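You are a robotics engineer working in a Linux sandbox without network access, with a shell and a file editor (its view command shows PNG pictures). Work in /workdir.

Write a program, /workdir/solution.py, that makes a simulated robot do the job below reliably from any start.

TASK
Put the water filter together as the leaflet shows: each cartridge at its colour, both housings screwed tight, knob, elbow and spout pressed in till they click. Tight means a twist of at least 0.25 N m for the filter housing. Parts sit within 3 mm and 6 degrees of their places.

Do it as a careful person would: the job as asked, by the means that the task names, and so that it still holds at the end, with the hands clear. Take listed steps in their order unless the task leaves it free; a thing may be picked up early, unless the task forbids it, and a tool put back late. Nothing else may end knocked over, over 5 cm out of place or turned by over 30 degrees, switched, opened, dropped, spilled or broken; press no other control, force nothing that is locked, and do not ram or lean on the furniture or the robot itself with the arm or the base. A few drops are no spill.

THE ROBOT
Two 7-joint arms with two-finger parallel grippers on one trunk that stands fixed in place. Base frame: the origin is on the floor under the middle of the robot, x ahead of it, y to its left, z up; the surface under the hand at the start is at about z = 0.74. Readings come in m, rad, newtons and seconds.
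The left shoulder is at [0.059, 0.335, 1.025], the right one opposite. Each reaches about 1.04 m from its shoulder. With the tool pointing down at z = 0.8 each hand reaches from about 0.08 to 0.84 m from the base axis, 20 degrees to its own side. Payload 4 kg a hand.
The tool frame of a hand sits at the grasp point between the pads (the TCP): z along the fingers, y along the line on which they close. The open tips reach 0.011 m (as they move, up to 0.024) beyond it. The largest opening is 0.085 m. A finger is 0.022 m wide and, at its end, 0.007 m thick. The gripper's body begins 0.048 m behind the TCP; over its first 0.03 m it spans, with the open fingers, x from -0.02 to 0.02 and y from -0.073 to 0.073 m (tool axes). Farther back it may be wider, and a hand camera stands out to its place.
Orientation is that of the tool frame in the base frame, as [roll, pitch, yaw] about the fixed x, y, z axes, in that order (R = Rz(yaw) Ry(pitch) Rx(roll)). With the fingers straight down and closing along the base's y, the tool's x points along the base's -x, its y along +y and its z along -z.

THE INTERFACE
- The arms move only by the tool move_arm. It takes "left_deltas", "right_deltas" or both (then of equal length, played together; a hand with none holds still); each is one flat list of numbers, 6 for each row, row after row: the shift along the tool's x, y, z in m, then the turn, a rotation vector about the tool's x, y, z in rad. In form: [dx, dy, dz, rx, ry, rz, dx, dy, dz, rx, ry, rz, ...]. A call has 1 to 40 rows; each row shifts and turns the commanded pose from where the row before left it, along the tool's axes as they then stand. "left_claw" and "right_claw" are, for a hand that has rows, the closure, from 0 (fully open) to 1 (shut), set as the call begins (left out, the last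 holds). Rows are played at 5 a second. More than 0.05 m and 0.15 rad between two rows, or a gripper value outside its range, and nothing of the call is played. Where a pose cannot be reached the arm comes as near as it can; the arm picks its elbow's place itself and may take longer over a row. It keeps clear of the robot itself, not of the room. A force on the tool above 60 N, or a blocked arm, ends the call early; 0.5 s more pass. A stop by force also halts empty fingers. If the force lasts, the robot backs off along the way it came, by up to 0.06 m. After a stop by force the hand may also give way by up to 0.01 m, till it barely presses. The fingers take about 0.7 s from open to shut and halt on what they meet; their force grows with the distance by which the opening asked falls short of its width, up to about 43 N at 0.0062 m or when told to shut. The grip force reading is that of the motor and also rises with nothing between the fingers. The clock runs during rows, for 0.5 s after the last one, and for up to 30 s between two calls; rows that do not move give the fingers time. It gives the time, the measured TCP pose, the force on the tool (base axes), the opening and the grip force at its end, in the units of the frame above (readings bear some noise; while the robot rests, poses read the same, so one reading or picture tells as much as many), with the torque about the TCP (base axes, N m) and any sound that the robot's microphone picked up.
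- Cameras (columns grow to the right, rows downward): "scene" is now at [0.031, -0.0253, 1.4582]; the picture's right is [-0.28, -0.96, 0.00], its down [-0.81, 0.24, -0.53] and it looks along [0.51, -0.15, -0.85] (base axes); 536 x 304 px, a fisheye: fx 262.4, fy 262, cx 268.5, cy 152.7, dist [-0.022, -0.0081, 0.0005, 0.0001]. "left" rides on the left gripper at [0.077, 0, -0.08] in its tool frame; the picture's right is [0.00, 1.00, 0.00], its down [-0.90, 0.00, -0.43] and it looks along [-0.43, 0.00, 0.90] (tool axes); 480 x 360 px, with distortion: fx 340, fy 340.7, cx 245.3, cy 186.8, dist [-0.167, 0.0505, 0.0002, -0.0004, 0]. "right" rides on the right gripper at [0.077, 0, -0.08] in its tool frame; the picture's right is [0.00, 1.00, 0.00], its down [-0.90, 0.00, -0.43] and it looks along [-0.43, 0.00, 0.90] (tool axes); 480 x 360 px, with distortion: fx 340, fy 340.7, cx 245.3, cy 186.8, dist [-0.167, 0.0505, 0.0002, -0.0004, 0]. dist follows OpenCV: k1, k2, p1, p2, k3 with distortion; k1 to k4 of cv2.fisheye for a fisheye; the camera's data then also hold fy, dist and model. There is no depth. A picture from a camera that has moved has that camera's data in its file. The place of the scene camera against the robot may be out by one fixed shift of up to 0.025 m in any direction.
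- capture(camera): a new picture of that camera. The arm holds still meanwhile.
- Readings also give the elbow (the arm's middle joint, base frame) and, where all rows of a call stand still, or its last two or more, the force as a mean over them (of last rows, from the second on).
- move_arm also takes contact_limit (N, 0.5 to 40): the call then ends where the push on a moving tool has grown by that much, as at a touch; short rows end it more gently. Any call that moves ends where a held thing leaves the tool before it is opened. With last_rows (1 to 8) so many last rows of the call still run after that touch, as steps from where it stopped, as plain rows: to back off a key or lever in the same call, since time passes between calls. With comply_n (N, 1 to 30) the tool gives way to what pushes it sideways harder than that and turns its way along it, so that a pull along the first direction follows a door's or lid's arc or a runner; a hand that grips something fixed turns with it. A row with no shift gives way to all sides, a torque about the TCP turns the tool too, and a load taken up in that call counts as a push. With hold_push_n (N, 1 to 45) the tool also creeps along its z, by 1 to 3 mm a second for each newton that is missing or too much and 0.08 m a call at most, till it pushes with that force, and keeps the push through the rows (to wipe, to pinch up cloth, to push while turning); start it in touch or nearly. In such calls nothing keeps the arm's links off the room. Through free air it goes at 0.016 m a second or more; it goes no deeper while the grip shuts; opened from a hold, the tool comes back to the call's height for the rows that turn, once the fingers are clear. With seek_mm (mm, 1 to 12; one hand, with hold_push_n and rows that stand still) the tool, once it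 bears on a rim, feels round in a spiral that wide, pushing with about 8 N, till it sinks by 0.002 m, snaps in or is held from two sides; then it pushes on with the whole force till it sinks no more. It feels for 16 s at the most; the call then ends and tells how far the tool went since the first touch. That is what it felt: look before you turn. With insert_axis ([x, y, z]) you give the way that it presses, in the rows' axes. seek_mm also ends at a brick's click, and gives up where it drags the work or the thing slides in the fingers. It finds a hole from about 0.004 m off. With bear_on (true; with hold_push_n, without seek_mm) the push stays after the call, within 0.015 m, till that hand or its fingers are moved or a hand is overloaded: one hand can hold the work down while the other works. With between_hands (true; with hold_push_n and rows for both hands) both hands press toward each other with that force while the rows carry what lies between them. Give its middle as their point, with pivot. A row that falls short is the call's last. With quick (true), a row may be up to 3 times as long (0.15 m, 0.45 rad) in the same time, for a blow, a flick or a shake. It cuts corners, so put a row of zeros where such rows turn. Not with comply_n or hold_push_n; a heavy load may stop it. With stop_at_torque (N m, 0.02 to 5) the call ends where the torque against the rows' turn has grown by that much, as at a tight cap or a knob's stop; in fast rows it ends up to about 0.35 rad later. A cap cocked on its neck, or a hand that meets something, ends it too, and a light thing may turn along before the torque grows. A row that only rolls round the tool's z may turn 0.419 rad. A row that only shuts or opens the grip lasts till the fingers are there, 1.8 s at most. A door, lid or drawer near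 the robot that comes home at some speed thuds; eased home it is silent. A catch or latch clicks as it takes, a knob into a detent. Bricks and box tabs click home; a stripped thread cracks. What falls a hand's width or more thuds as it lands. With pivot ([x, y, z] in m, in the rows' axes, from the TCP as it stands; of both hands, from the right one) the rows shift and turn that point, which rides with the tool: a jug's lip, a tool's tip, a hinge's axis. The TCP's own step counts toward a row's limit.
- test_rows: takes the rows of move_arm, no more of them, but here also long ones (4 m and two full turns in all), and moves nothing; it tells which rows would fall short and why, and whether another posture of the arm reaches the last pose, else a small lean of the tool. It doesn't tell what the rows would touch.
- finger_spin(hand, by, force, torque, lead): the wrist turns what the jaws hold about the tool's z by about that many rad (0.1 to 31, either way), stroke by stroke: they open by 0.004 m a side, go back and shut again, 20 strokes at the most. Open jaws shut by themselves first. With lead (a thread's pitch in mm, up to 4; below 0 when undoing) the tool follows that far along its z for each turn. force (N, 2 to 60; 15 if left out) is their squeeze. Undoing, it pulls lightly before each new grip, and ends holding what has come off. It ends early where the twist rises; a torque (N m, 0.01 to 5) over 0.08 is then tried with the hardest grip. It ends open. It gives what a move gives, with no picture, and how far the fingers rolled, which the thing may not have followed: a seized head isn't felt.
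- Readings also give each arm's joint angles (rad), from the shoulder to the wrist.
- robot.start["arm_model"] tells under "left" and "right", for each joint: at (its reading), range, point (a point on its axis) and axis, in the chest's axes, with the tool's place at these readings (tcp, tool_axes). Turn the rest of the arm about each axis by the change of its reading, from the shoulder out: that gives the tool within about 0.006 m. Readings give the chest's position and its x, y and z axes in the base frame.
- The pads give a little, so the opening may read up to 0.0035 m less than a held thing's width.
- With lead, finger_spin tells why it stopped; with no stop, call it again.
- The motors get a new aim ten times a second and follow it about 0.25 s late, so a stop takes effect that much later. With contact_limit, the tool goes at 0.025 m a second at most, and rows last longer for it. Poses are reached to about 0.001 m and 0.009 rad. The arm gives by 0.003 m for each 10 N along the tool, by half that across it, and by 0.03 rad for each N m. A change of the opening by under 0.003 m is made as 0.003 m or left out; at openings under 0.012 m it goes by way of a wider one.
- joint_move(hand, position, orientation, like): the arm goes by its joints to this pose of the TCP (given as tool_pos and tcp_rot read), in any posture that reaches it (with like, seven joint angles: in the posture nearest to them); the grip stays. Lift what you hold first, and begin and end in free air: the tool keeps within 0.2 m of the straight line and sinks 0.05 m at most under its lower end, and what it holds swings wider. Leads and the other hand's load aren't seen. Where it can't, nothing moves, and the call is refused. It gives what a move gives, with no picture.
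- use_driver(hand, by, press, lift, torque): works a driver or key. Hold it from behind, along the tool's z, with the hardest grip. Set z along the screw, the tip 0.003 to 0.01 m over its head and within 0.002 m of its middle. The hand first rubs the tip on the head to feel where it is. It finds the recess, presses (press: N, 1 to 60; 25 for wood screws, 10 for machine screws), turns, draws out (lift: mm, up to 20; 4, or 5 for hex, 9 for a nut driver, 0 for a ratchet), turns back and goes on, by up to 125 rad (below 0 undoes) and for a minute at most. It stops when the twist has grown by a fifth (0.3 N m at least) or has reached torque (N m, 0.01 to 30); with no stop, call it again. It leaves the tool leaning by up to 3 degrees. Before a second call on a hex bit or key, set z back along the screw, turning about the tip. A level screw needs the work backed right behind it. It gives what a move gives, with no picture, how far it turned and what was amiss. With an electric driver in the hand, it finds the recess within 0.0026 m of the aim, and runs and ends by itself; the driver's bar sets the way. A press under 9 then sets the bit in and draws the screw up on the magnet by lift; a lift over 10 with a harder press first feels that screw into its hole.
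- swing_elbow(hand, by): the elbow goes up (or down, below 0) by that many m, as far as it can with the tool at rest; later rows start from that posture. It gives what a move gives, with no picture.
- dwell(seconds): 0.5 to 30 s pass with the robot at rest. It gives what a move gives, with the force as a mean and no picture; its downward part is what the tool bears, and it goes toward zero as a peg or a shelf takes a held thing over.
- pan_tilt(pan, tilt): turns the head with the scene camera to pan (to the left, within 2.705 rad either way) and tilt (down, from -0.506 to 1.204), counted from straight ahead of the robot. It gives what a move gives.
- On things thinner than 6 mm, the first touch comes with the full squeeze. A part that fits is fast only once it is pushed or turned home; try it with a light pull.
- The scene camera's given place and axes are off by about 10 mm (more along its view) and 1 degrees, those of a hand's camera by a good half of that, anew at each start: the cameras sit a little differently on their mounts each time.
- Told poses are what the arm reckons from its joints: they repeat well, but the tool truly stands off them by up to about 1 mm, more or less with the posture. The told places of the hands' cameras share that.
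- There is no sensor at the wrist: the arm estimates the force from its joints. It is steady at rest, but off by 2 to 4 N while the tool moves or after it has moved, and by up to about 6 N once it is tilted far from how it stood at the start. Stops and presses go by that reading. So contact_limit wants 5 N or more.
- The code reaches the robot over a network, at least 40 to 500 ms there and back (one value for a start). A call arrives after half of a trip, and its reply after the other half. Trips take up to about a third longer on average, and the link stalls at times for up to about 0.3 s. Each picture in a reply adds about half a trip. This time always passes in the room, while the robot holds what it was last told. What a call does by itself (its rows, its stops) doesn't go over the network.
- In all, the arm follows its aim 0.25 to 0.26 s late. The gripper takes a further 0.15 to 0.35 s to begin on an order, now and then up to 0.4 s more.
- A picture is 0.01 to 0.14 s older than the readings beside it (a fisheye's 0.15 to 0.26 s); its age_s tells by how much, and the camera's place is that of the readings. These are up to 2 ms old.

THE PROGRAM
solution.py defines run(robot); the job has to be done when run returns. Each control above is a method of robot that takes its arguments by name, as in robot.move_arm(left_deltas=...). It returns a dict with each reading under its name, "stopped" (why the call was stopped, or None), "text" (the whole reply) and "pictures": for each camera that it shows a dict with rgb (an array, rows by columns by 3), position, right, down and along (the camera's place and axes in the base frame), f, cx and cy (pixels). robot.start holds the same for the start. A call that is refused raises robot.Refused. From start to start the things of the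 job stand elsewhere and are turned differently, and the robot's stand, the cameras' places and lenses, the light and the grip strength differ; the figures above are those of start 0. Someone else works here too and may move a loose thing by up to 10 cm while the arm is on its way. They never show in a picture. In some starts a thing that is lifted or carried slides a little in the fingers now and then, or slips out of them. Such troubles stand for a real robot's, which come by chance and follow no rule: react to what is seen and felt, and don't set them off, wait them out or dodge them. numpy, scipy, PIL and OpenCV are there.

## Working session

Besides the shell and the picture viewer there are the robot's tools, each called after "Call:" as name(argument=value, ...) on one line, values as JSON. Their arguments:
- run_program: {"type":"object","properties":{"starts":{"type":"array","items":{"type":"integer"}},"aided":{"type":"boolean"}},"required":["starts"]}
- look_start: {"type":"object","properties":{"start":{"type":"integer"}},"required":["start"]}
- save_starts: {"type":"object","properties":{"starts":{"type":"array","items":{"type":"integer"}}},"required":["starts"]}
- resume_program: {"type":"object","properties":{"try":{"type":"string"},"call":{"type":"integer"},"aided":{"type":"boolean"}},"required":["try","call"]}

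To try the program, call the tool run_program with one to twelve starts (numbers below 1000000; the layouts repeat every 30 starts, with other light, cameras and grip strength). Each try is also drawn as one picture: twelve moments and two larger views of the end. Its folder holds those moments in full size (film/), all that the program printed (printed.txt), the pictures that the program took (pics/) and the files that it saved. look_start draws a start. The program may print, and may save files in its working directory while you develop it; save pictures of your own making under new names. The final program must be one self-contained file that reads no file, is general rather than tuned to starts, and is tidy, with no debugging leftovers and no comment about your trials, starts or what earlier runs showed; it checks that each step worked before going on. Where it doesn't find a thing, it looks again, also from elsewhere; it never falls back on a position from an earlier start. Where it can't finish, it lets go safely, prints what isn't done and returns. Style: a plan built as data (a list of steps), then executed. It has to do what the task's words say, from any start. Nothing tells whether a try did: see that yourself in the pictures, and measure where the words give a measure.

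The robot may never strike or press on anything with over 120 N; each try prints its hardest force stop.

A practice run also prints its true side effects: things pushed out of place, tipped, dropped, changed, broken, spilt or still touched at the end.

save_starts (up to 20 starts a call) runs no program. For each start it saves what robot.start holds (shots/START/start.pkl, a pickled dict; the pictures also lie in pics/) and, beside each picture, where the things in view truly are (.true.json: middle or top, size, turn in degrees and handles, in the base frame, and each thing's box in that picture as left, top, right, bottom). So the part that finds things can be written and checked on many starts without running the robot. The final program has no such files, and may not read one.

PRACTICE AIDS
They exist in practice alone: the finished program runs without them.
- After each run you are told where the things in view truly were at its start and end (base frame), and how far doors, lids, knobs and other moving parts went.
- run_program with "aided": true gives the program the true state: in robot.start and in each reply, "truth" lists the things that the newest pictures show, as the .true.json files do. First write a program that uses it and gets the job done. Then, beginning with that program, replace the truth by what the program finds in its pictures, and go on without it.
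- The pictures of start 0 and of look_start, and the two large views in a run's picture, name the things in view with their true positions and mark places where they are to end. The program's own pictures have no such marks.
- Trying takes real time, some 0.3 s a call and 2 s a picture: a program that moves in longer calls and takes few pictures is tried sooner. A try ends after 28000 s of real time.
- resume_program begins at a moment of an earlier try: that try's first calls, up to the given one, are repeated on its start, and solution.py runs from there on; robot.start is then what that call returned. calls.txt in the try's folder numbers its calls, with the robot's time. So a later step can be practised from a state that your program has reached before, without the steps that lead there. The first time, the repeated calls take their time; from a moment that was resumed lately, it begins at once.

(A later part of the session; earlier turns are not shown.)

```bash
cd /workdir; cat src/57_scene* dev/spy.py dev/ed.py dev/f.sh
```

```text
# ---------------------------------------------------------------- what is known of the scene

class Body:
    """One thing, with its pose once it has been found."""

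    def __init__(self, kind):
        self.kind, self.T, self.fast = kind, None, False
        self.last_seen = self.rest = None
        self.hunted = False

    @property
    def middle(self):
        return place(self.T, self.kind.middle)

    def lose(self):
        if self.T is not None:
            self.T, self.last_seen, self.hunted = None, self.middle, False

    def solids(self):
        return [] if self.T is None else self.kind.shape.at(self.T)


def best_views(views, point, most=6):
    return sorted((view for view in views if view.shows(point)), key=lambda view: np.linalg.norm(view.eye - point))[:most]


class Scene:
    """The things on the table, and how they are found in views."""

    def __init__(self, chance):
        self.chance = chance
        self.base, self.board, self.leaflet, self.tray = map(Body, (copy(BASE), BOARD, LEAFLET, TRAY))
        self.parts = [Body(kind) for kind in (RESIN, SPOUT, SEAL, SEAL, PLEATED, HOUSING, HOUSING, KNOB, ELBOW,
                                              CENTRER, CENTRER)]

    def solids(self, *without):
        table = block((250, -1500, -200), (1500, 1500, 0), TABLE, 0, pose(p=TABLE_HEIGHT * UP))
        bodies = [self.base, self.board, self.leaflet, self.tray] + self.parts
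        return table + [item for body in bodies if body not in without for item in body.solids()]

    def join(self, part, seat):
        """Makes a part one with the base."""
        self.parts.remove(part)
        self.base.kind.shape = Solids(self.base.kind.shape.items + part.kind.shape.at(seat))

    def on_base(self, part):
        return np.all(np.abs(place(inverse(self.base.T), part.middle) - mm(0, 0, 140)) < mm(135, 50, 100))

    def move_base(self, T):
        """Puts the base at this pose, with what lies on it."""
        for part in [part for part in self.parts if part.T is not None and self.on_base(part)]:
            part.T = T @ inverse(self.base.T) @ part.T
        self.base.T = T

    def find_base(self, views):
        """Searches the views for the base, round where it was."""
        guess = nudged(self.base.T, self.chance.normal(size=(6000, 6)) * mm(60, 60, 0, 0, 0, 300))
        guess = pose(frame(UP, guess[:, :3, 0]), guess[:, :3, 3])
        fit = max((Fit(self.base.kind, T, views, self.solids(self.base, self.tray), np.multiply(SLIDING, 5), (9, 6, 4, 3, 2))
                   for T in search(BASE, Evidence(views, []), guess, None, self.chance)[0]), key=lambda fit: fit.share)
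        if fit.share > 0.45:
            self.move_base(fit.T)
        return fit.share > 0.45

    def track_base(self, views, point):
        """Follows the base, which may slide on its board; a point of it matters most.

        The arms reckon their places a little differently, so the base is put where the first view has it, and the
        other views are set right by what they show of it. Returns the views that show it.
        """
        base, others, shown = self.base, self.solids(self.base, self.tray), []
        level = pose(frame(UP, base.T[:3, 0]), np.r_[base.T[:2, 3], TABLE_HEIGHT])
        for view in views:
            fit = follow(base.kind, level, [view], others, SLIDING, self.chance)
            if fit.share < 0.6:
                wider = follow(base.kind, level, [view], others, np.multiply(SLIDING, 5), self.chance)
                fit = wider if wider.share > fit.share + 0.1 else fit
            if fit.share > (0.45 if fit.found > 150 else 0.65) and fit.found > 20:
                T = self.anchor(view, fit.T, point)
                if shown:
                    view.told = base.T @ inverse(T) @ view.told
                else:
                    self.move_base(T)
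                shown.append(view)
        return shown

    def anchor(self, view, T, point):
        """The base's pose that best fits what a view shows of it round this point."""
        items, piece = self.base.kind.shape.items, copy(self.base.kind)
        gaps = np.array([Solids([item]).distance(point[None], 1.0)[0] for item in items])
        for radius in gaps.min() + mm(80, 35):
            piece.shape, piece.middle = Solids(compress(items, gaps < radius)), point
            others = self.solids(self.base, self.tray) + list(compress(self.base.kind.shape.at(T), gaps >= radius))
            fit = Fit(piece, T, [view], others, (0.001,) * 3 + (0.002,) * 3, (3, 2, 2))
            T = fit.T if fit.found > 20 else T
        return T

    def track(self, part, views, spread, axes=None, elsewhere=()):
        """Follows a part that is expected within spread of where it was, or elsewhere; tells how well it fits, if at all."""
        others = self.solids(part, self.tray)
        fit = max((follow(part.kind, T, views, others, spread, self.chance, axes) for T in (part.T, *elsewhere)),
                  key=lambda fit: fit.share)
        if fit.share < 0.5:
            wider = follow(part.kind, part.T, views, others, np.multiply(spread, 3), self.chance, axes)
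            fit = wider if wider.share > fit.share + 0.1 else fit
        if fit.share < 0.3 or fit.latest < 0.2:
            return 0.0
        part.T = fit.T
        return fit.share

    def find_station(self, views):
        """Finds the base and the board under it, and with them the errors of the cameras' mounts."""
        evidence = Evidence(views, [])
        guess = guesses(BASE, evidence, mm(300, -550, 780), mm(1000, 550, 800), self.chance)
        for T in search(BASE, evidence, guess, None, self.chance, slack=0.008)[0][:3]:
            for view in views:
                view.camera.correction = np.eye(4)
            base, board, share = calibrate(views, T, T, (16, 14, 12, 10, 8, 6, 4, 3, 2, 2))
            if share > 0.6:
                self.base.T, self.board.T = base, board
                return True
        return False

    def keep_out(self):
        """The space over the board, into which nothing that stands beside it can reach."""
        return Solids(block((-300, -160, -100), (300, 120, 300), WOOD, 0, self.board.T))

    def find_leaflet(self, views):
        """Looks for the leaflet's print behind the board."""
        guess = nudged(self.board.T @ pose(p=mm(0, 160, 0)), self.chance.normal(size=(5000, 6)) * mm(40, 25, 0, 0, 0, 60))
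        T, score = search(LEAFLET, Evidence(views, self.board.solids()), guess, self.keep_out(), self.chance)
        self.leaflet.T, self.leaflet.score = T[0], score[0]
        return score[0] > 0.25

    def find_tray(self, views):
        """Looks for the tray of cloth beside either end of the board."""
        spots = self.chance.uniform(mm(415, -250, 0), mm(600, 250, 0), (6000, 3))
        spots[::2, 0] *= -1
        guess = self.board.T @ pose(about(2, self.chance.normal(size=len(spots)) * 0.1), spots)
        T, score = search(TRAY, Evidence(views, self.board.solids() + self.leaflet.solids()), guess, self.keep_out(), self.chance)
        fits = [Fit(TRAY, t, views, self.solids(self.tray), (0.02, 0.02, 1e-4, 1e-4, 1e-4, 0.1), (14, 10, 7, 5, 3, 2))
                for t in T]
        self.tray.T = max(fits, key=lambda fit: fit.found * (clearance(TRAY, fit.T, self.keep_out()) > 0)).T
        self.tray.score = score[0]

    def resting(self, kind, low, high, ground):
        """Poses of a part that lies or stands anywhere in a region; one with a stem stands only in a stand or a port."""
        x, y = np.meshgrid(*(np.arange(a, b, 0.006) for a, b in zip(low[:2], high[:2])))
        eye = (low + high) / 2 + 30 * UP
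        rays = unit(np.c_[x.ravel(), y.ravel(), np.full(x.size, TABLE_HEIGHT)] - eye)
        spots = eye + rays * ground.cast(eye, rays)[0].clip(0, 31)[:, None]
        R = any_turns(len(spots), self.chance) @ about(0, self.chance.choice([-0.5, 0.5], len(spots)) * np.pi)
        lying = pose(R, spots + kind.shape.size[:, 0].max() * UP - R @ kind.middle)
        if kind.stem:
            spots = np.repeat(np.r_[apply(self.board.T, mm(*((*xy, 14) for xy in STANDS))),
                                    apply(self.base.T, mm((*INLET, 46), (*OUTLET, 46)))], 200, axis=0)
        return np.r_[lying, pose(any_turns(len(spots), self.chance), spots)]

    def fit(self, part, T, views):
        """Fits a part freely and then, if it seems to stand upright or to lie flat, settled on what is under it."""
        kind, others = part.kind, self.solids(part, self.tray)
        free = max((Fit(kind, T, views, others, ADRIFT, reaches) for reaches in (NEAR, FAR)), key=lambda fit: fit.share)
        z = free.T[:3, 2]
        if kind.stem and abs(z[2]) < 0.3:
            R = frame(z * (1, 1, 0), np.cross(UP, z)) @ about(2, [kind.droop, np.pi - kind.droop])
        elif not kind.stem and (abs(z[2]) > 0.97 or kind is KNOB):
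            R = frame(np.sign(z[2]) * UP, free.T[:3, 0])[None]
        else:
            return free
        T, ground = pose(R, place(free.T, kind.middle) - R @ kind.middle + 0.006 * UP), Solids(others)
        for _ in range(3):
            T = shifted(T, -clearance(kind, T, ground)[:, None] * UP)
        settled = max((Fit(kind, t, views, others, RESTING, (3, 2, 2)) for t in T), key=lambda fit: fit.share)
        return settled if settled.share > 0.85 * free.share else free

    def review(self, views, point):
        """Fits the loose parts round a point anew, as they may have been brushed."""
        for part in self.parts:
            if part.T is not None and np.linalg.norm(part.middle - point) < 0.15 and not self.on_base(part):
                showing = best_views(views, part.middle)
                fit = self.fit(part, part.T, showing) if len(showing) > 1 else None
                if fit and fit.share > 0.6:
                    part.T = fit.T

    def find_all(self, parts, views):
        """Searches the views for some parts; those that show most clearly come first, and explain what they hide."""
        for least, part in product((0.45, 0.3, 0.2), parts):
            if part.T is None:
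                self.find(part, views, least)

    def find(self, part, views, least, near=None):
        """Searches the views for a part, on and round the board or near a point; tells whether it rates at least so well."""
        kind = part.kind
        corners = apply(self.board.T, mm(*oblong(450, 330, 0))) if near is None else near + mm((130,) * 3, (-130,) * 3)
        low, high = np.r_[corners.min(axis=0)[:2], TABLE_HEIGHT], np.r_[corners.max(axis=0)[:2], TABLE_HEIGHT + 0.11]
        known = [body for body in self.parts + [self.leaflet] if body is not part]
        evidence = Evidence(views, self.base.solids()[1:] + [item for body in known for item in body.solids()])
        ground = Solids(self.solids(part, self.tray))
        guess = np.r_[guesses(kind, evidence, low, high, self.chance), self.resting(kind, low, high, ground)]
        found, score = search(kind, evidence, guess, ground, self.chance)
        best, rating = None, 0.0
        for T in found[score > score[0] - 0.2]:
            showing = best_views(views, place(T, kind.heart))
            turned = nudged(T, (0, 0, 0, np.pi, 0, 0), kind.middle if kind is not HOUSING else kind.heart)
            for fit in (self.fit(part, t, showing) for t in ([T, turned] if kind.round else [T])):
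                amiss = max(abs(clearance(kind, fit.T, ground)) - 0.003, 0)
                merit = fit.share * evidence.agreement(kind, fit.T[None], 0.002)[0] - 30 * amiss
                if merit > rating:
                    best, rating = fit, merit
        part.rating = rating
        if rating > least:
            part.T = best.T
            if kind in (SEAL, CENTRER, KNOB) and part.T[2, 2] < 0:
                part.T = nudged(part.T, (0, 0, 0, np.pi, 0, 0), kind.middle)
        return rating > least




# ---------------------------------------------------------------- development aids
import os, sys, time, pickle, traceback
START = int(os.getcwd().split('start')[-1])
LOG, DUMP = open('log.txt', 'w'), open('dump.pkl', 'wb')
SPY = dict(t=0.0, n=0, pics=0, truth=[], job=None)
MID = {'swan neck spout': mm(21.5, 0, 63), 'valve knob': mm(0, 0, 10), 'inlet elbow': mm(-8, 0, 22), 'filter base': mm(0, 0, 44)}
def log(*a): print(f"{SPY['t']:6.1f}", *a, file=LOG, flush=True)
def dump(**k): pickle.dump(dict(k, t=SPY['t'], n=SPY['n']), DUMP); DUMP.flush()
def r_(v, k=1, d=1): return ' '.join(f'{x:.{d}f}' for x in np.ravel(v) * k)
def where():
    f, names = sys._getframe(2), []
    while f:
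        if f.f_code.co_name not in ('call', 'rows', 'f', 'g', '<lambda>', 'persist', 'run', 'plain_run', '<module>', 'advance', 'bring', '<listcomp>', '<genexpr>') and 'Mishap' in f.f_globals: names.append(f.f_code.co_name)
        f = f.f_back
    return '/'.join(names[::-1][-4:])
def versus(kind, P):
    ts = [t for tr in SPY['truth'][-2:] for t in tr or [] if t['name'] == kind.name]
    if not ts or P is None: return 'no truth'
    c = place(P, MID.get(kind.name, kind.middle)); t = min(ts[::-1], key=lambda t: round(np.linalg.norm(t['centre'] - c), 2))
    yaw = '' if kind.round else f" yaw {np.degrees(wrapped(np.arctan2(P[1, 0], P[0, 0]) - np.radians(t['yaw']))):.1f}"
    return f"ERR {r_(c - t['centre'], 1000)} tilt {np.degrees(angle_between(P[:3, 2], UP)):.1f}/{t['tilt']}{yaw} true {r_(t['centre'], 1000, 0)}"
class Spy:
    def __init__(s, r): s.r = r; s.start = r.start; s.Refused = r.Refused
    def __getattr__(s, n):
        def f(**k):
            SPY['n'] += 1
            try: r = getattr(s.r, n)(**k)
            except s.r.Refused as e: log('#', SPY['n'], where(), n, 'REFUSED', str(e)[:150]); raise
            if n == 'capture':
                SPY['pics'] += 1; SPY['truth'].append(r.get('truth')); log('#', SPY['n'], where(), 'pic', SPY['pics'], k['camera']); return r
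            SPY['t'] = r['t']; h = k.get('hand') or ('left' if 'left_deltas' in k else 'right')
            job = SPY['job']; p = np.array(r[h + '_tool_pos'])
            if job and job.scene.base.T is not None: p = place(inverse(job.scene.base.T), p)
            opts = ' '.join(f'{a}={b:.2f}' for a, b in k.items() if isinstance(b, (int, float)))
            rows = len(k[h + '_deltas']) // 6 if h + '_deltas' in k else ''
            log('#', SPY['n'], where(), h[0].upper(), n[:5], rows, opts, '| p', r_(p, 1000), '| F', r_(r[h + '_wrist_force']), '| M', r_(r[h + '_ft_torque'], 1, 2), '| w', r_(r[h + '_gripper_width'], 1000), f"g{r[h + '_gripper_force']:.0f}",
                f"STOP {r['stopped'][:70]}" if r['stopped'] else '', f"HEARD {r['heard']}" if r.get('heard') else '')
            return r
        return f
def wrap(cls, name, after):
    inner = getattr(cls, name)
    def g(*a, **k):
        out = inner(*a, **k); after(out, *a, **k); return out
    setattr(cls, name, g)
def tag(view, self, hand):
    view.number = SPY['pics']; dump(what='view', number=view.number, side=hand.side, told=view.told, tool=view.tool, hands=view.hands, truth=SPY['truth'][-1])
wrap(Lookout, 'view', tag)
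def seen(views): return [(v.number, v.told, v.camera.correction) for v in views]
plain_follow = follow
def follow(kind, T, views, others, spread, chance, axes=None):
    c = time.process_time(); fit = plain_follow(kind, T, views, others, spread, chance, axes)
    log('  follow', kind.name, where(), [v.number for v in views], f'share {fit.share:.2f} n {fit.found:.0f} moved', r_(place(fit.T, kind.middle) - place(T, kind.middle), 1000), f'{np.degrees(np.linalg.norm(difference(T, fit.T)[3:])):.1f}deg', versus(kind, fit.T), f'cpu {time.process_time() - c:.1f}')
    dump(what='follow', kind=kind.name, shape=kind.shape.items, T=T, views=seen(views), others=others, spread=spread, axes=axes, out=fit.T, share=fit.share, where=where())
    return fit
def found(ok, self, part, views, least, near=None):
    SPY['truth'].append([t for v in views for t in SPY['truth'][:] [SPY['index'][v.number]] or []]); SPY['truth'].append(SPY['truth'][-1])
    log('  find', part.kind.name, len(views), f'rating {part.rating:.2f}', versus(part.kind, part.T))
SPY['index'] = {}
wrap(Lookout, 'view', lambda view, *a: SPY['index'].update({view.number: len(SPY['truth']) - 1}))
wrap(Scene, 'find', found)
wrap(Job, '__init__', lambda out, self, robot: SPY.update(job=self))
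wrap(Job, 'survey', lambda out, self: dump(what='scene', B=self.scene.base.T, D=self.scene.board.T, L=self.scene.leaflet.T, Y=self.scene.tray.T, parts=[(p.kind.name, p.T) for p in self.scene.parts], cor={h.side: h.camera.correction for h in self.hands}))
plain_route = Hand.route
def route(hand, goal, obstacles, chance):
    c = time.process_time()
    try: return plain_route(hand, goal, obstacles, chance)
    finally:
        if time.process_time() - c > 2: log('  slow route', where(), f'{time.process_time() - c:.0f} s'); dump(what='route', side=hand.side, q=hand.q, goal=goal, balls=hand.balls(), obstacles=[o.items for o in obstacles], readings={k: v for k, v in hand.readings.items() if k.startswith(('left', 'right'))})
Hand.route = route
plain_print = print
def print(*a, **k):
    plain_print(*a, **k) if k or not str(a[0]).startswith('done:') else None
    if sys.exc_info()[0] in (ValueError, IndexError, np.linalg.LinAlgError): log('CRASH', traceback.format_exc())
    if not k: log('====', *a, f'(cpu {time.process_time():.0f})')
plain_run = run
def run(robot):
    try: plain_run(Spy(robot))
    except Exception: log(traceback.format_exc()); raise
    plain_print('end', SPY['t'], 'calls', SPY['n'], 'pics', SPY['pics'], 'cpu', round(time.process_time()))
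def sub(f, a, b, n=1):
    import glob
    f = glob.glob(f'/workdir/src/{f}*')[0] if f[0].isdigit() else f
    s = open(f).read(); assert s.count(a) >= 1, (f, a); open(f, 'w').write(s.replace(a, b, n))
def between(f, a, b, new):
    import glob
    f = glob.glob(f'/workdir/src/{f}*')[0] if f[0].isdigit() else f
    s = open(f).read(); i = s.index(a); j = s.index(b, i) if b else len(s); open(f, 'w').write(s[:i] + new + s[j:])
#!/bin/sh
# f.sh run:start t0 t1 pattern [width]
d=$(ls -d /workdir/runs/*${1%%:*}_start${1##*:})
awk -v a=$2 -v b=$3 '$1>=a && $1<=b' $d/log.txt | grep -v " pic " | grep -E "${4:-.}" | grep -v "${NOT:-follow filter base}" | sed -e 's/ true.*//' -e 's/ (cpu.*//' -e 's/[a-z_\/]*\/\([a-z_]*\/[a-z_]*\)/\1/' -e 's/move_ //' -e 's/stop_at_torque=0.50/ST/' -e 's/contact_limit=/c/' -e 's/\.00 / /' -e 's/STOP stopped in row \([0-9]*\).*/STOP \1/' -e "${M:-s/ | M [^|]*|/ |/}" -e 's/  */ /g' -e 's/follow //' -e 's/measure_grip.track/mg/' -e 's/\/track//' -e 's/\/play//' | cut -c1-${5:-140}
```

```bash
cd /workdir; cp -r src /tmp/src_020; for k in 212 222 231; do echo == $k; grep -n "let_go" runs/020_start$k/log.txt | head -8 | cut -c1-200; done; sed -n 1,100p src/35_kinds.py
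```

```text
== 212
74: 177.4 # 55 insert/let_go/jaws R move_ 1 right_claw=0.85 | p -60.6 29.1 82.0 | F -3.8 -2.0 2.1 | M -0.10 -0.22 -0.19 | w 12.5 g0  
75: 178.2 # 56 insert/let_go R move_ 1  | p -61.3 29.6 81.7 | F 0.7 -0.1 1.1 | M -0.19 -0.21 -0.21 | w 12.8 g0  
76: 179.4 # 57 let_go/retreat/slide/play R move_ 3  | p -59.8 27.6 155.8 | F -0.2 0.2 -1.4 | M -0.07 -0.06 -0.18 | w 12.8 g0  
110: 214.3 # 78 insert/let_go/jaws R move_ 1 right_claw=0.85 | p 28.6 29.3 81.9 | F -4.7 -2.9 1.1 | M -0.05 -0.19 -0.15 | w 12.5 g0  
111: 215.1 # 79 insert/let_go R move_ 1  | p 28.1 29.6 81.9 | F 1.0 1.7 -0.2 | M 0.00 -0.21 -0.22 | w 13.1 g1  
112: 217.1 # 80 let_go/retreat/slide/play R move_ 3  | p 27.8 27.3 155.1 | F 0.0 -0.2 -0.8 | M -0.09 -0.07 -0.25 | w 12.8 g0  
200: 327.1 # 135 insert/let_go/jaws R move_ 1 right_claw=0.49 | p -44.0 11.4 133.7 | F -1.1 0.6 -0.4 | M -0.03 -0.28 -0.19 | w 43.2 g0  
201: 327.9 # 136 insert/let_go R move_ 1  | p -43.9 11.4 133.7 | F -1.1 0.6 -0.4 | M -0.04 -0.28 -0.18 | w 43.2 g0  
== 222
72: 175.5 # 53 insert/let_go/jaws R move_ 1 right_claw=0.85 | p -58.0 33.1 82.4 | F -3.3 -2.8 4.7 | M 0.29 0.08 0.00 | w 12.5 g0  
73: 176.6 # 54 insert/let_go R move_ 1  | p -58.9 34.2 82.7 | F 1.6 0.1 3.4 | M 0.29 0.06 0.01 | w 13.2 g0  
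74: 178.0 # 55 let_go/retreat/slide/play R move_ 3  | p -57.1 31.6 156.6 | F -0.7 -0.2 -0.2 | M 0.16 -0.20 0.13 | w 12.9 g0  
180: 336.5 # 119 insert/let_go/jaws R move_ 1 right_claw=0.85 | p 55.1 34.4 83.6 | F -4.0 1.9 2.6 | M -0.07 -0.13 0.13 | w 12.5 g0  
181: 337.6 # 120 insert/let_go R move_ 1  | p 55.4 34.7 83.5 | F 1.4 1.2 2.2 | M -0.05 -0.17 0.17 | w 13.2 g0  
182: 339.5 # 121 let_go/retreat/slide/play R move_ 3  | p 44.6 52.1 99.6 | F 0.1 -1.0 0.5 | M 0.26 -0.05 0.21 | w 12.9 g0 STOP stopped in row 3 (right hand): the arm was blocked (hand on something  
260: 461.2 # 169 insert/let_go/jaws R move_ 1 right_claw=0.49 | p -46.3 13.8 133.6 | F -0.3 1.0 0.6 | M -0.11 -0.32 0.37 | w 43.2 g0  
261: 462.2 # 170 insert/let_go R move_ 1  | p -46.4 13.7 131.6 | F 0.2 1.1 2.0 | M -0.08 -0.28 0.42 | w 43.2 g0  
== 231
73: 175.2 # 54 insert/let_go/jaws R move_ 1 right_claw=0.85 | p -61.6 27.7 82.0 | F -4.1 -2.7 4.8 | M -0.06 0.02 -0.18 | w 12.7 g0  
74: 176.0 # 55 insert/let_go R move_ 1  | p -62.4 28.7 82.2 | F -1.2 -0.2 4.3 | M -0.09 -0.03 -0.18 | w 12.7 g0  
75: 177.2 # 56 let_go/retreat/slide/play R move_ 3  | p -58.4 25.6 154.7 | F 0.0 0.8 0.2 | M -0.07 -0.08 0.04 | w 12.7 g0  
109: 211.2 # 77 insert/let_go/jaws R move_ 1 right_claw=0.85 | p 28.3 28.2 82.9 | F -3.5 -2.3 2.0 | M -0.09 0.03 0.14 | w 12.7 g0  
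110: 212.1 # 78 insert/let_go R move_ 1  | p 27.6 29.1 82.7 | F -0.5 -0.3 -0.4 | M -0.23 0.08 0.07 | w 12.7 g0  
111: 213.3 # 79 let_go/retreat/slide/play R move_ 3  | p 30.0 30.8 157.6 | F -0.8 -0.5 -0.5 | M 0.12 -0.26 -0.13 | w 12.7 g0  
166: 294.6 # 117 insert/let_go/jaws R move_ 1 right_claw=0.49 | p -45.6 12.1 133.6 | F 0.0 -0.2 0.5 | M -0.05 -0.11 0.05 | w 43.9 g0  
167: 295.4 # 118 insert/let_go R move_ 1  | p -45.8 12.9 130.3 | F 0.1 -0.9 0.4 | M 0.01 -0.06 -0.05 | w 43.9 g0  
# ---------------------------------------------------------------- the things (mm, z = 0 at each one's foot)

class Kind:
    """The shape of a thing, and the coloured balls that it is looked for by.

    A round thing looks the same however it is turned about its own z; a flat one can only stand upright.
    One with a stem stands in a hole that deep, or else lies on its side with its branch drooping by that angle.
    """

    def __init__(self, name, solids, tints=(), marks=None, round=True, flat=False, stem=0, droop=0.0):
        self.name, self.shape, self.round, self.flat = name, Solids(solids), round, flat
        self.balls = self.shape.balls(0.04 if flat else 0.007)
        centres, extent = self.shape.T[:, :3, 3], self.shape.extent
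        self.middle = ((centres - extent).min(axis=0) + (centres + extent).max(axis=0)) / 2 * (UP if stem else 1)
        probes = Solids(marks).balls(0.022 if flat else 0.012) if marks else self.balls[np.isin(self.balls[:, 4], tints)]
        self.probes = probes if flat else probes[spread_out(probes[:, :3], 18)]
        self.heart = self.probes[:, :3].mean(axis=0)
        self.stem, self.droop = stem / 1000, droop
        self.balls = np.r_[self.balls, self.shape.rims()]
        self.bearing = self.balls[self.balls[:, 2] > self.stem]
        self.drawn = self.shape.edges[~self.shape.box].any()


def lines(points, radius, colour):
    return [item for a, b in zip(points, points[1:]) for item in rod(a, b, radius, colour)]


def oblong(x, y, z):
    return [(x, y, z), (-x, y, z), (-x, -y, z), (x, -y, z), (x, y, z)]


def fence(x, y, low, high, thickness, colour, edges):
    """Four walls round an oblong."""
    return [item for side in (-1, 1) for corner in ((x - thickness, -y, low), (-x, y - thickness, low))
            for item in block(np.multiply(corner, (side, side, 1)), (side * x, side * y, high), colour, edges)]


TABLE_HEIGHT = 0.74
BOSSES = {"pleated": (-45, 12), "resin": (45, 12)}
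STANDS = (190, -115), (185, -35)
INLET, OUTLET, VALVE = (-105, 12), (105, 20), (105, -28)
DECK, BOARD_TOP = 44, 12

BASE = Kind("filter base",
            block((-125, -50, BOARD_TOP), (125, 50, DECK), WHITE, 0)
            + block((19, -43, DECK - 14), (71, -25, DECK + 0.2), ORANGE)
            + [item for x, y in BOSSES.values() for item in post(x, y, DECK, 56, 21, DARK)
               + post(x, y, 56, 76, 4.75, DARK, edges=LIMBS)]
            + post(*INLET, DECK, 60, 10.8, BLUE) + post(*OUTLET, DECK, 60, 11, STEEL)
            + post(*VALVE, DECK, 50, 9, STEEL) + post(*VALVE, 50, 63, 3.5, STEEL, edges=LIMBS),
            marks=[item for x, y in BOSSES.values() for item in post(x, y, 28, 68, 18, DARK)]
            + post(*INLET, 43, 61, 8, BLUE) + rod((22, -34, DECK), (68, -34, DECK), 3, ORANGE)
            + lines([(-45, -34, DECK), (-105, -30, DECK)], 6, WHITE), round=False, flat=True)
BOARD = Kind("parts board",
             block((-300, -160, 0), (300, 120, 11), WOOD, 0) + block((-300, -160, 11), (300, 120, 11.5), MAT)
             + [block((x - 13.3, y - 13.3, 11), (x + 13.3, y + 13.3, 28), WOOD)[0] for x, y in STANDS]
             + [block((x - 28.4, -115.8, 11), (x + 28.4, -104.2, 19), WOOD)[0] for x in (-255, -170)], (WOOD,),
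             round=False, flat=True)
LEAFLET_FACE = pose(about(0, -np.pi / 6))
LEAFLET = Kind("leaflet", block((-211, 0, 0), (211, 55, 305), WHITE, 0, LEAFLET_FACE)
               + block((-211, 110, 0), (211, 197, 200), WHITE, 0),
               marks=Solids(lines([(-201, 0, 276), (-201, 0, 12), (201, 0, 12), (201, 0, 276)], 0.3, BLACK)
                            + lines([(-121, 0, 276), (-121, 0, 12)], 0.3, BLACK)
                            + lines([(-40, 0, 276), (-40, 0, 12)], 0.3, BLACK)
                            + lines([(-201, 0, 144), (80, 0, 144), (80, 0, 12)], 0.3, BLACK)
                            + lines([(-140, 0, 130), (-132, 0, 130), (-136, 0, 136)], 3, BLUE)
                            + lines([(-5, 0, 65), (37, 0, 63)], 2, BLUE)
                            + lines([(146, 0, 55), (160, 0, 55)], 2, ORANGE)).at(LEAFLET_FACE), round=False, flat=True)
TRAY = Kind("tray", block((-107, -142, 0), (107, 142, 4), WOOD, 0) + fence(109, 144, 0, 28, 8, WOOD, 0)
            + fence(115, 150, 28, 29.5, 10, WOOD, RIMS)
            + block((-85, -110, 0), (85, 110, 55), CLOTH, 0) + post(0, 0, 55, 115, 75, CLOTH, edges=0),
            marks=lines(oblong(105, 135, 28), 1, WOOD) + lines(oblong(126, 161, 28), 1, TABLE)
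            + lines(oblong(15, 15, 50), 10, CLOTH), round=False, flat=True)
SEAL = Kind("sealing ring", post(0, 0, 0, 4, 25.75, RED, bore=21.6), (RED,))
PLEATED = Kind("pleated cartridge",
               post(0, 0, 5, 77, 16.7, PLEATS, edges=LIMBS) + post(0, 0, 0, 5, 17, GREY) + post(0, 0, 77, 82, 17, GREY)
               + post(0, 0, 82, 92, 4.7, GREY),
               marks=post(0, 0, 5, 70, 12, PLEATS) + post(0, 0, 76, 84, 14, WHITE) + post(0, 0, 84, 92, 4, WHITE))
RESIN = Kind("resin cartridge", post(0, 0, 0, 82, 16.7, ORANGE) + post(0, 0, 82, 92, 4.6, ORANGE), (ORANGE,))
CENTRER = Kind("centring ring", post(0, 0, 0, 8, 20.9, DARK, bore=5), (DARK,))
HOUSING = Kind("filter housing",
               post(0, 0, 0, 23.5, 26.3, BLUE, bore=22) + post(0, 0, 23.5, 111, 24.4, GLASS), (BLUE,))
KNOB = Kind("valve knob", post(0, 0, 0, 18, 12.4, BLUE), (BLUE,))
ELBOW = Kind("inlet elbow",
             post(0, 0, 0, 14, 4.6, BLUE) + post(0, 0, 14, 28.5, 8.6, BLUE) + post(0, 0, 28.5, 42.5, 7.3, BLUE)
             + rod((0, 0, 36.8), (-24.5, 0, 36.8), 4.7, BLUE), (BLUE,), round=False, stem=14, droop=0.17)
SPOUT = Kind("swan neck spout",
             post(0, 0, 0, 14, 4.6, STEEL) + post(0, 0, 14, 30, 8.7, STEEL)
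             + post(0, 0, 30, 99.5, 3.8, STEEL, edges=LIMBS) + post(48, 0, 88.5, 99.5, 3.8, STEEL)
             + bend((24, 0, 99.5), (-1, 0, 0), (0, 0, 1), 24, (np.arange(8) + 0.5) * np.pi / 8, 7.6, STEEL),
             (STEEL,), round=False, stem=14)
```

```bash
cd /workdir; for k in 211 212 217 222 228 230 231 233 238 239; do echo == $k $(tail -1 runs/020_start$k/printed.txt); grep "====" runs/020_start$k/log.txt | grep -v "done:" | sed 's/ (cpu.*//' | cut -c1-150; done
```

```text
== 211 end 1512.1 calls 698 pics 170 cpu 328
1118.4 ==== elbow clicked into the blue port: the inlet elbow is not where it was
1136.3 ==== elbow clicked into the blue port: the left hand closed to 0 mm, not to 42 mm
1461.8 ==== spout clicked into the chrome port: the swan neck spout is not home
1467.0 ==== spout clicked into the chrome port: the swan neck spout is not home
1472.3 ==== spout clicked into the chrome port: the swan neck spout is not home
1477.8 ==== spout clicked into the chrome port: the swan neck spout is not home
1482.7 ==== spout clicked into the chrome port: the swan neck spout is not home
1487.8 ==== spout clicked into the chrome port: the swan neck spout is not home
1493.0 ==== spout clicked into the chrome port: the swan neck spout is not home
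1497.7 ==== spout clicked into the chrome port: the swan neck spout is not home
== 212 end 1813.8 calls 838 pics 189 cpu 314
 351.5 ==== resin cartridge on the orange boss: the resin cartridge slipped out of the fingers
1227.4 ==== knob clicked onto the valve: the valve knob slipped out of the fingers
1263.5 ==== knob clicked onto the valve: the valve knob slipped out of the fingers
1422.7 ==== elbow clicked into the blue port: the left hand met something on its way to the inlet elbow
1467.2 ==== elbow clicked into the blue port: the right hand met something on its way to the inlet elbow
1797.2 ==== spout clicked into the chrome port: the swan neck spout is not home
== 217 end 1537.5 calls 719 pics 173 cpu 307
 437.3 ==== centring ring on the pleated cartridge: the right arm was stopped: stopped in row 1 (right hand): the held thing left the tool; the comman
 616.6 ==== housing screwed over the pleated cartridge: the filter housing has shifted in the fingers
 872.9 ==== housing screwed over the resin cartridge: the left hand met something on its way to the filter housing
== 222 end 1946.0 calls 800 pics 191 cpu 327
 262.3 ==== sealing ring round the white boss: the sealing ring is not home
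 339.5 ==== sealing ring round the orange boss: the right arm was stopped: stopped in row 3 (right hand): the arm was blocked (hand on something outsi
 650.4 ==== centring ring on the pleated cartridge: the right arm was stopped: stopped in row 1 (right hand): the held thing left the tool; the comman
1396.2 ==== elbow clicked into the blue port: the left hand closed to 0 mm, not to 42 mm
1684.4 ==== elbow clicked into the blue port: the inlet elbow is not home
== 228 end 1574.0 calls 735 pics 163 cpu 323
 149.6 ==== sealing ring round the white boss: the sealing ring slipped out of the fingers
== 230 end 1276.1 calls 629 pics 144 cpu 253
1261.8 ==== spout clicked into the chrome port: the swan neck spout is not home
== 231 end 1563.1 calls 732 pics 175 cpu 351
 234.3 ==== pleated cartridge on the white boss: the pleated cartridge slipped out of the fingers
 447.1 ==== centring ring on the pleated cartridge: the right arm was stopped: stopped in row 2 (right hand): the held thing left the tool; the comman
 908.1 ==== housing screwed over the resin cartridge: the filter housing did not go in
1189.7 ==== elbow clicked into the blue port: the inlet elbow is not where it was
1219.3 ==== elbow clicked into the blue port: the left hand closed to 0 mm, not to 15 mm
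1497.2 ==== spout clicked into the chrome port: the swan neck spout is not home
1503.7 ==== spout clicked into the chrome port: the swan neck spout is not home
1535.5 ==== spout clicked into the chrome port: the swan neck spout is held fast
1546.2 ==== spout clicked into the chrome port: the swan neck spout is not home
== 233 end 1504.5 calls 701 pics 161 cpu 304
 269.6 ==== sealing ring round the orange boss: the right arm was stopped: stopped in row 3 (right hand): the arm was blocked (hand on something outsi
 576.8 ==== centring ring on the resin cartridge: the centring ring slipped out of the fingers
== 238 end 1447.8 calls 678 pics 155 cpu 261
 166.8 ==== sealing ring round the white boss: the sealing ring slipped out of the fingers
 396.8 ==== centring ring on the pleated cartridge: the centring ring cannot be made out in the fingers
 489.2 ==== centring ring on the pleated cartridge: the left arm was stopped: stopped in row 1 (left hand): the held thing left the tool; the commande
== 239 end 1548.5 calls 662 pics 148 cpu 258
```

```bash
cd /workdir; for a in "211 1440 1515" "231 1480 1565" "230 1240 1280" "212 1780 1815"; do set -- $a; echo == $1; dev/f.sh 020:$1 $2 $3 "follow swan|HEARD" 150 | head -14; done
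```

```text
== 211
1451.0 # 663 insert/push R 1 | p 110.9 30.5 102.9 | F -3.3 -3.1 25.3 | w 8.1 g43 HEARD snap
1461.8 swan neck spout inspect [153, 154] share 0.78 n 61 moved 0.7 -3.0 -4.6 3.4deg ERR -0.6 -4.6 -5.2 tilt 2.6/0 yaw 1.1
1461.8 swan neck spout inspect [153, 154] share 0.71 n 53 moved 0.3 -2.2 0.4 3.6deg ERR -0.5 -3.1 0.8 tilt 3.3/0 yaw 0.1
1467.0 swan neck spout inspect [155, 156] share 0.75 n 57 moved 0.0 -0.7 -6.1 1.0deg ERR -0.1 -5.2 -11.0 tilt 3.3/0 yaw 0.5
1467.0 swan neck spout inspect [155, 156] share 0.80 n 67 moved 0.2 -3.5 -4.1 3.2deg ERR -0.7 -4.3 -4.1 tilt 2.0/0 yaw 1.0
1472.3 swan neck spout inspect [157, 158] share 0.77 n 63 moved 0.3 -0.3 -1.4 1.5deg ERR 0.1 -4.7 -5.8 tilt 2.6/0 yaw -0.3
1472.3 swan neck spout inspect [157, 158] share 0.76 n 50 moved 0.3 -2.2 -0.6 3.5deg ERR 0.1 -3.1 -0.6 tilt 3.3/0 yaw -0.6
1477.8 swan neck spout inspect [159, 160] share 0.71 n 53 moved -0.4 -0.6 -3.9 0.7deg ERR -0.4 -5.2 -9.3 tilt 3.1/0 yaw 0.3
1477.8 swan neck spout inspect [159, 160] share 0.73 n 57 moved 0.3 -3.7 -5.3 3.4deg ERR -0.4 -4.5 -5.3 tilt 2.6/0 yaw 0.7
1482.7 swan neck spout inspect [161, 162] share 0.80 n 60 moved 0.0 -0.6 -4.7 1.0deg ERR -0.3 -5.2 -9.6 tilt 3.5/0 yaw 0.7
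1482.7 swan neck spout inspect [161, 162] share 0.70 n 61 moved 0.1 -4.6 -3.4 2.6deg ERR -0.7 -5.4 -4.0 tilt 0.9/0 yaw 1.0
1487.8 swan neck spout inspect [163, 164] share 0.72 n 59 moved -2.5 0.5 -1.7 2.9deg ERR -1.9 -4.7 -11.0 tilt 4.4/0 yaw -2.0
1487.8 swan neck spout inspect [163, 164] share 0.70 n 52 moved 0.2 -3.2 1.3 2.1deg ERR -0.3 -4.0 0.9 tilt 1.4/0 yaw 0.0
1493.0 swan neck spout inspect [165, 166] share 0.73 n 56 moved 1.8 -1.5 -1.7 2.8deg ERR -0.6 -6.2 -13.6 tilt 2.5/0 yaw -0.3
== 231
1485.4 # 699 insert/push R 1 | p 109.0 33.2 101.4 | F -2.8 0.4 14.5 | w 7.9 g54 HEARD snap
1497.2 swan neck spout inspect [164, 165] share 0.82 n 73 moved 0.0 -2.2 -7.8 2.5deg ERR -0.9 -1.2 -9.2 tilt 1.8/0 yaw -0.1
1497.2 swan neck spout inspect [164, 165] share 0.77 n 66 moved -0.2 -1.1 -6.1 2.5deg ERR -1.0 -1.0 -7.6 tilt 1.6/0 yaw 0.0
1503.7 swan neck spout inspect [166, 167] share 0.75 n 71 moved 0.0 -0.3 -2.4 0.1deg ERR -0.8 -1.2 -11.7 tilt 1.8/0 yaw -0.1
1503.7 swan neck spout inspect [166, 167] share 0.80 n 65 moved -0.2 -0.6 -5.6 2.1deg ERR -1.0 -0.2 -6.8 tilt 0.7/0 yaw -0.0
1509.7 swan neck spout inspect [168, 169] share 0.80 n 71 moved 0.9 2.6 -1.6 4.2deg ERR -0.2 2.5 -6.8 tilt 3.6/0 yaw 0.3
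1509.7 swan neck spout inspect [168, 169] share 0.76 n 63 moved -0.2 -0.3 -5.2 2.0deg ERR -1.0 0.2 -6.2 tilt 0.3/0 yaw 0.0
1524.0 swan neck spout locate [170] share 0.75 n 88 moved 0.1 -1.7 1.7 4.6deg ERR 1.3 0.7 -5.7 tilt 2.3/0 yaw -3.5
1527.7 swan neck spout locate [170, 171] share 0.86 n 181 moved -1.3 -0.0 1.9 4.5deg ERR -1.4 0.8 -3.9 tilt 4.0/0 yaw 0.3
1546.2 swan neck spout inspect [172, 173] share 0.77 n 85 moved 0.2 -2.2 0.5 4.5deg ERR -1.6 -1.1 -3.7 tilt 1.1/0 yaw 0.3
1546.2 swan neck spout inspect [172, 173] share 0.79 n 85 moved -0.4 -0.3 -4.7 2.0deg ERR -1.8 0.5 -4.6 tilt 1.1/0 yaw 0.3
1546.2 swan neck spout inspect [174, 175] share 0.82 n 101 moved 0.1 -1.3 2.7 3.0deg ERR -0.4 -1.8 -3.6 tilt 1.7/0 yaw -0.4
1546.2 swan neck spout inspect [174, 175] share 0.78 n 88 moved -0.3 -2.7 -1.9 1.9deg ERR -0.4 -2.8 -2.9 tilt 0.4/0 yaw -0.2
== 230
1240.0 swan neck spout true_up [139] share 0.75 n 49 moved -0.6 -1.1 -1.4 7.7deg ERR -1.8 -2.5 -2.5 tilt 2.2/1 yaw 0.4
1240.0 swan neck spout true_up [139] share 0.63 n 43 moved -1.1 -3.2 -0.7 5.8deg ERR 6.9 -5.4 0.5 tilt 5.7/1 yaw -24.3
1240.0 swan neck spout true_up [139] share 0.59 n 32 moved -0.0 0.4 -1.0 4.7deg ERR 3.0 -0.9 -1.7 tilt 0.5/1 yaw -10.9
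1240.0 swan neck spout true_up [139] share 0.81 n 53 moved -0.6 -0.9 -1.7 2.6deg ERR -1.8 -2.3 -2.8 tilt 2.2/1 yaw 0.5
1240.0 swan neck spout true_up [139] share 0.88 n 56 moved 0.2 1.2 -0.7 11.5deg ERR -0.4 -0.1 -1.9 tilt 1.1/1 yaw -1.2
1241.8 swan neck spout true_up [140] share 0.82 n 43 moved 0.2 -1.3 0.2 2.3deg ERR -0.6 -2.2 -0.6 tilt 2.6/1 yaw 0.7
1241.8 swan neck spout true_up [140] share 0.59 n 33 moved 0.8 0.3 0.1 3.0deg ERR 5.8 -1.3 -1.2 tilt 0.8/1 yaw -14.8
1241.8 swan neck spout true_up [140] share 0.58 n 32 moved 0.5 -0.6 0.3 1.0deg ERR 3.8 -1.8 -0.5 tilt 0.8/1 yaw -9.9
1241.8 swan neck spout true_up [140] share 0.75 n 41 moved 0.5 -0.1 -3.4 8.4deg ERR -0.3 -1.1 -5.4 tilt 3.7/1 yaw 0.6
1241.8 swan neck spout true_up [140] share 0.81 n 46 moved 0.1 -2.6 -2.8 16.4deg ERR -0.6 -3.6 -4.6 tilt 3.1/1 yaw 0.6
1253.4 # 617 insert/push R 1 | p 111.1 33.3 101.6 | F -3.5 -0.5 23.1 | w 8.0 g56 HEARD snap
1261.8 swan neck spout inspect [141, 142] share 0.79 n 66 moved 0.3 1.1 -2.9 2.2deg ERR 0.8 0.2 -4.4 tilt 2.1/0 yaw -1.0
1261.8 swan neck spout inspect [141, 142] share 0.82 n 63 moved 0.2 0.2 -4.4 3.1deg ERR 0.7 -0.3 -5.2 tilt 2.2/0 yaw -1.3
1266.4 swan neck spout inspect [143, 144] share 0.79 n 61 moved 0.0 -0.0 0.2 0.1deg ERR 0.8 -0.2 -4.5 tilt 2.2/0 yaw -1.4
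== 212
1780.4 swan neck spout true_up [185] share 0.66 n 37 moved 3.2 -3.0 2.2 2.1deg ERR 1.2 -5.2 0.9 tilt 1.6/3 yaw -0.5
1780.4 swan neck spout true_up [185] share 0.40 n 24 moved 1.8 1.1 -3.7 5.0deg ERR 7.0 -1.5 -5.7 tilt 3.1/3 yaw -19.9
1780.4 swan neck spout true_up [185] share 0.66 n 38 moved 3.2 -3.5 1.5 6.8deg ERR 1.3 -5.7 0.6 tilt 2.1/3 yaw -0.7
1780.4 swan neck spout true_up [185] share 0.76 n 37 moved 4.3 -2.1 -3.8 7.8deg ERR 1.3 -4.5 -5.1 tilt 2.0/3 yaw 2.2
1780.4 swan neck spout true_up [185] share 0.66 n 34 moved 3.1 2.2 -7.0 13.8deg ERR -1.0 -0.3 -8.6 tilt 3.1/3 yaw 5.0
1788.0 # 826 insert/push R 1 | p 108.7 28.5 101.8 | F -2.9 0.5 11.8 | w 8.0 g44 HEARD snap
1797.2 swan neck spout inspect [186, 187] share 0.82 n 57 moved -0.5 -1.9 -3.7 4.0deg ERR -1.0 -3.9 -6.1 tilt 3.8/0 yaw 1.1
1797.2 swan neck spout inspect [186, 187] share 0.81 n 59 moved -0.1 -2.3 -3.9 3.4deg ERR -0.6 -3.9 -5.1 tilt 3.2/0 yaw 1.3
1802.7 swan neck spout inspect [188, 189] share 0.82 n 62 moved -0.5 -0.9 -1.8 0.9deg ERR -1.1 -4.6 -8.4 tilt 3.2/0 yaw 0.9
1802.7 swan neck spout inspect [188, 189] share 0.82 n 62 moved 0.4 -2.4 -2.2 2.8deg ERR -0.0 -3.8 -3.8 tilt 2.6/0 yaw 1.7
```

```bash
cd /workdir; dev/f.sh 020:217 425 440 "#" 150 | tail -22; echo; dev/f.sh 020:222 1500 1700 "follow inlet|swivel/shut|HEARD|====" 150 | tail -22; grep -n "SEATED\|ADRIFT =\|HELD\|LYING" src/55_search.py
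```

```text
 425.2 # 205 press_home/push R 1 | p -44.7 8.6 173.2 | F -3.0 -2.2 39.6 | w 15.6 g1 
 426.0 # 206 press_home/push R 1 | p -44.7 8.6 173.2 | F -1.0 -2.4 34.3 | w 15.6 g1 
 427.0 # 207 press_home/push R 1 | p -44.7 8.7 173.1 | F -0.8 -2.2 35.0 | w 15.6 g2 
 427.9 # 208 press_home/push R 1 | p -44.8 8.7 173.2 | F -1.6 -1.4 37.7 | w 15.6 g1 
 428.7 # 209 press_home/push R 1 | p -44.8 8.6 173.2 | F -1.6 -1.5 38.5 | w 15.6 g2 
 429.6 # 210 press_home/push R 1 | p -44.9 8.8 173.2 | F -0.4 -1.6 40.6 | w 15.6 g1 
 430.5 # 211 press_home/push R 1 | p -44.8 8.7 173.2 | F -1.0 -1.7 42.7 | w 15.6 g2 
 431.4 # 212 press_home/push R 1 | p -44.7 8.7 173.2 | F -2.4 -2.2 48.1 | w 15.6 g2 
 432.2 # 213 press_home/push R 1 | p -44.7 8.6 173.2 | F -2.1 -2.4 45.8 | w 15.6 g2 
 433.1 # 214 press_home/push R 1 | p -44.9 8.7 173.2 | F -1.1 -1.5 47.4 | w 16.1 g3 
 434.6 # 215 press_home/push R 1 | p -46.2 8.7 173.2 | F -3.4 -3.6 51.1 | w 7.7 g16 
 436.3 # 216 press_home/push R 1 | p -45.1 8.0 173.6 | F 0.9 1.9 1.2 | w 12.7 g0 STOP 1
 437.3 # 217 slide R 2 | p -45.2 7.8 197.3 | F 0.4 1.1 -0.3 | w 16.1 g0 STOP 1
 438.4 # 218 recover R 2 | p -46.1 9.4 232.9 | F 1.2 0.8 -1.1 | w 16.1 g0 

1512.4 inlet elbow mg [141, 142] share 0.66 n 50 moved 1.9 1.1 -0.6 2.1deg ERR 1.6 1.4 -0.7 tilt 1.9/1 yaw -0.5
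1520.1 inlet elbow mg [143, 144] share 0.65 n 35 moved -0.7 -1.0 -8.4 5.1deg ERR 1.4 -0.6 -8.9 tilt 5.4/1 yaw 0.5
1540.3 inlet elbow mg [146, 147] share 0.40 n 23 moved -1.0 -1.1 2.3 6.4deg ERR -0.3 -2.0 -6.1 tilt 6.5/6 yaw 1.1
1540.3 inlet elbow mg [146, 147] share 0.68 n 40 moved -1.4 0.0 7.5 12.1deg ERR -0.7 -0.6 -0.1 tilt 12.0/6 yaw 2.0
1545.5 inlet elbow mg [148, 149] share 0.74 n 56 moved 2.2 0.4 1.0 8.7deg ERR 0.7 0.5 0.0 tilt 8.4/7 yaw -0.7
1565.1 inlet elbow inspect [150, 151] share 0.97 n 56 moved -0.5 -0.0 0.2 3.4deg ERR 0.3 -0.6 -0.0 tilt 1.6/0 yaw 0.5
1565.1 inlet elbow inspect [150, 151] share 0.97 n 56 moved -0.1 0.2 1.4 3.4deg ERR 0.2 -0.5 -0.0 tilt 1.3/0 yaw 0.6
1606.4 # 655 swivel/shut R 1 right_claw=1 | p -105.3 11.6 103.0 | F -1.1 1.1 1.0 | w 14.5 g43 
1612.9 inlet elbow inspect [154, 155] share 0.96 n 67 moved -0.2 0.3 0.0 8.2deg ERR 0.6 -0.2 1.8 tilt 1.7/0 yaw 2.2
1612.9 inlet elbow inspect [154, 155] share 0.97 n 69 moved -0.4 0.4 1.4 5.3deg ERR 0.4 -0.2 1.9 tilt 1.0/0 yaw 2.1
1646.8 # 672 swivel/shut R 1 right_claw=1 | p -105.1 11.6 102.7 | F 1.1 2.0 0.3 | w 14.5 g43 
1653.5 inlet elbow inspect [158, 159] share 0.95 n 69 moved 1.7 0.7 0.3 11.3deg ERR 1.7 0.6 1.4 tilt 3.8/0 yaw -3.2
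1653.5 inlet elbow inspect [158, 159] share 0.92 n 55 moved 0.1 0.1 1.1 7.0deg ERR 0.7 -0.3 1.0 tilt 0.8/0 yaw -1.9
1677.7 # 686 swivel/shut R 1 right_claw=1 | p -105.4 11.9 102.8 | F 1.1 1.8 1.4 | w 14.5 g43 
1684.4 inlet elbow inspect [162, 163] share 0.93 n 70 moved -0.1 -0.0 0.2 4.8deg ERR 1.2 0.7 1.6 tilt 4.3/0 yaw -3.8
1684.4 inlet elbow inspect [162, 163] share 0.95 n 56 moved -0.1 -0.1 1.0 3.0deg ERR 0.2 -0.5 1.1 tilt 0.3/0 yaw -1.6
1684.4 ==== elbow clicked into the blue port: the inlet elbow is not home
1690.6 inlet elbow inspect [164, 165] share 0.93 n 56 moved -0.1 -0.0 -0.2 0.4deg ERR 0.1 -0.5 1.2 tilt 0.1/0 yaw -1.5
1690.6 inlet elbow inspect [164, 165] share 0.93 n 56 moved -0.1 -0.1 0.8 2.7deg ERR 0.1 -0.5 1.2 tilt 0.3/0 yaw -1.6
103:SLIDING, HELD = (0.002, 0.002, 1e-6, 1e-6, 1e-6, 0.01), (0.003, 0.0015, 0.003, 0.04, 0.1, 0.06)
104:LYING, STANDING = (0.002, 0.002, 0.0008, 0.04, 0.04, 0.06), (0.002, 0.002, 0.0008, 0.004, 0.004, 0.06)
105:SEATED = 0.002, 0.002, 0.003, 0.03, 0.03, 0.15
```

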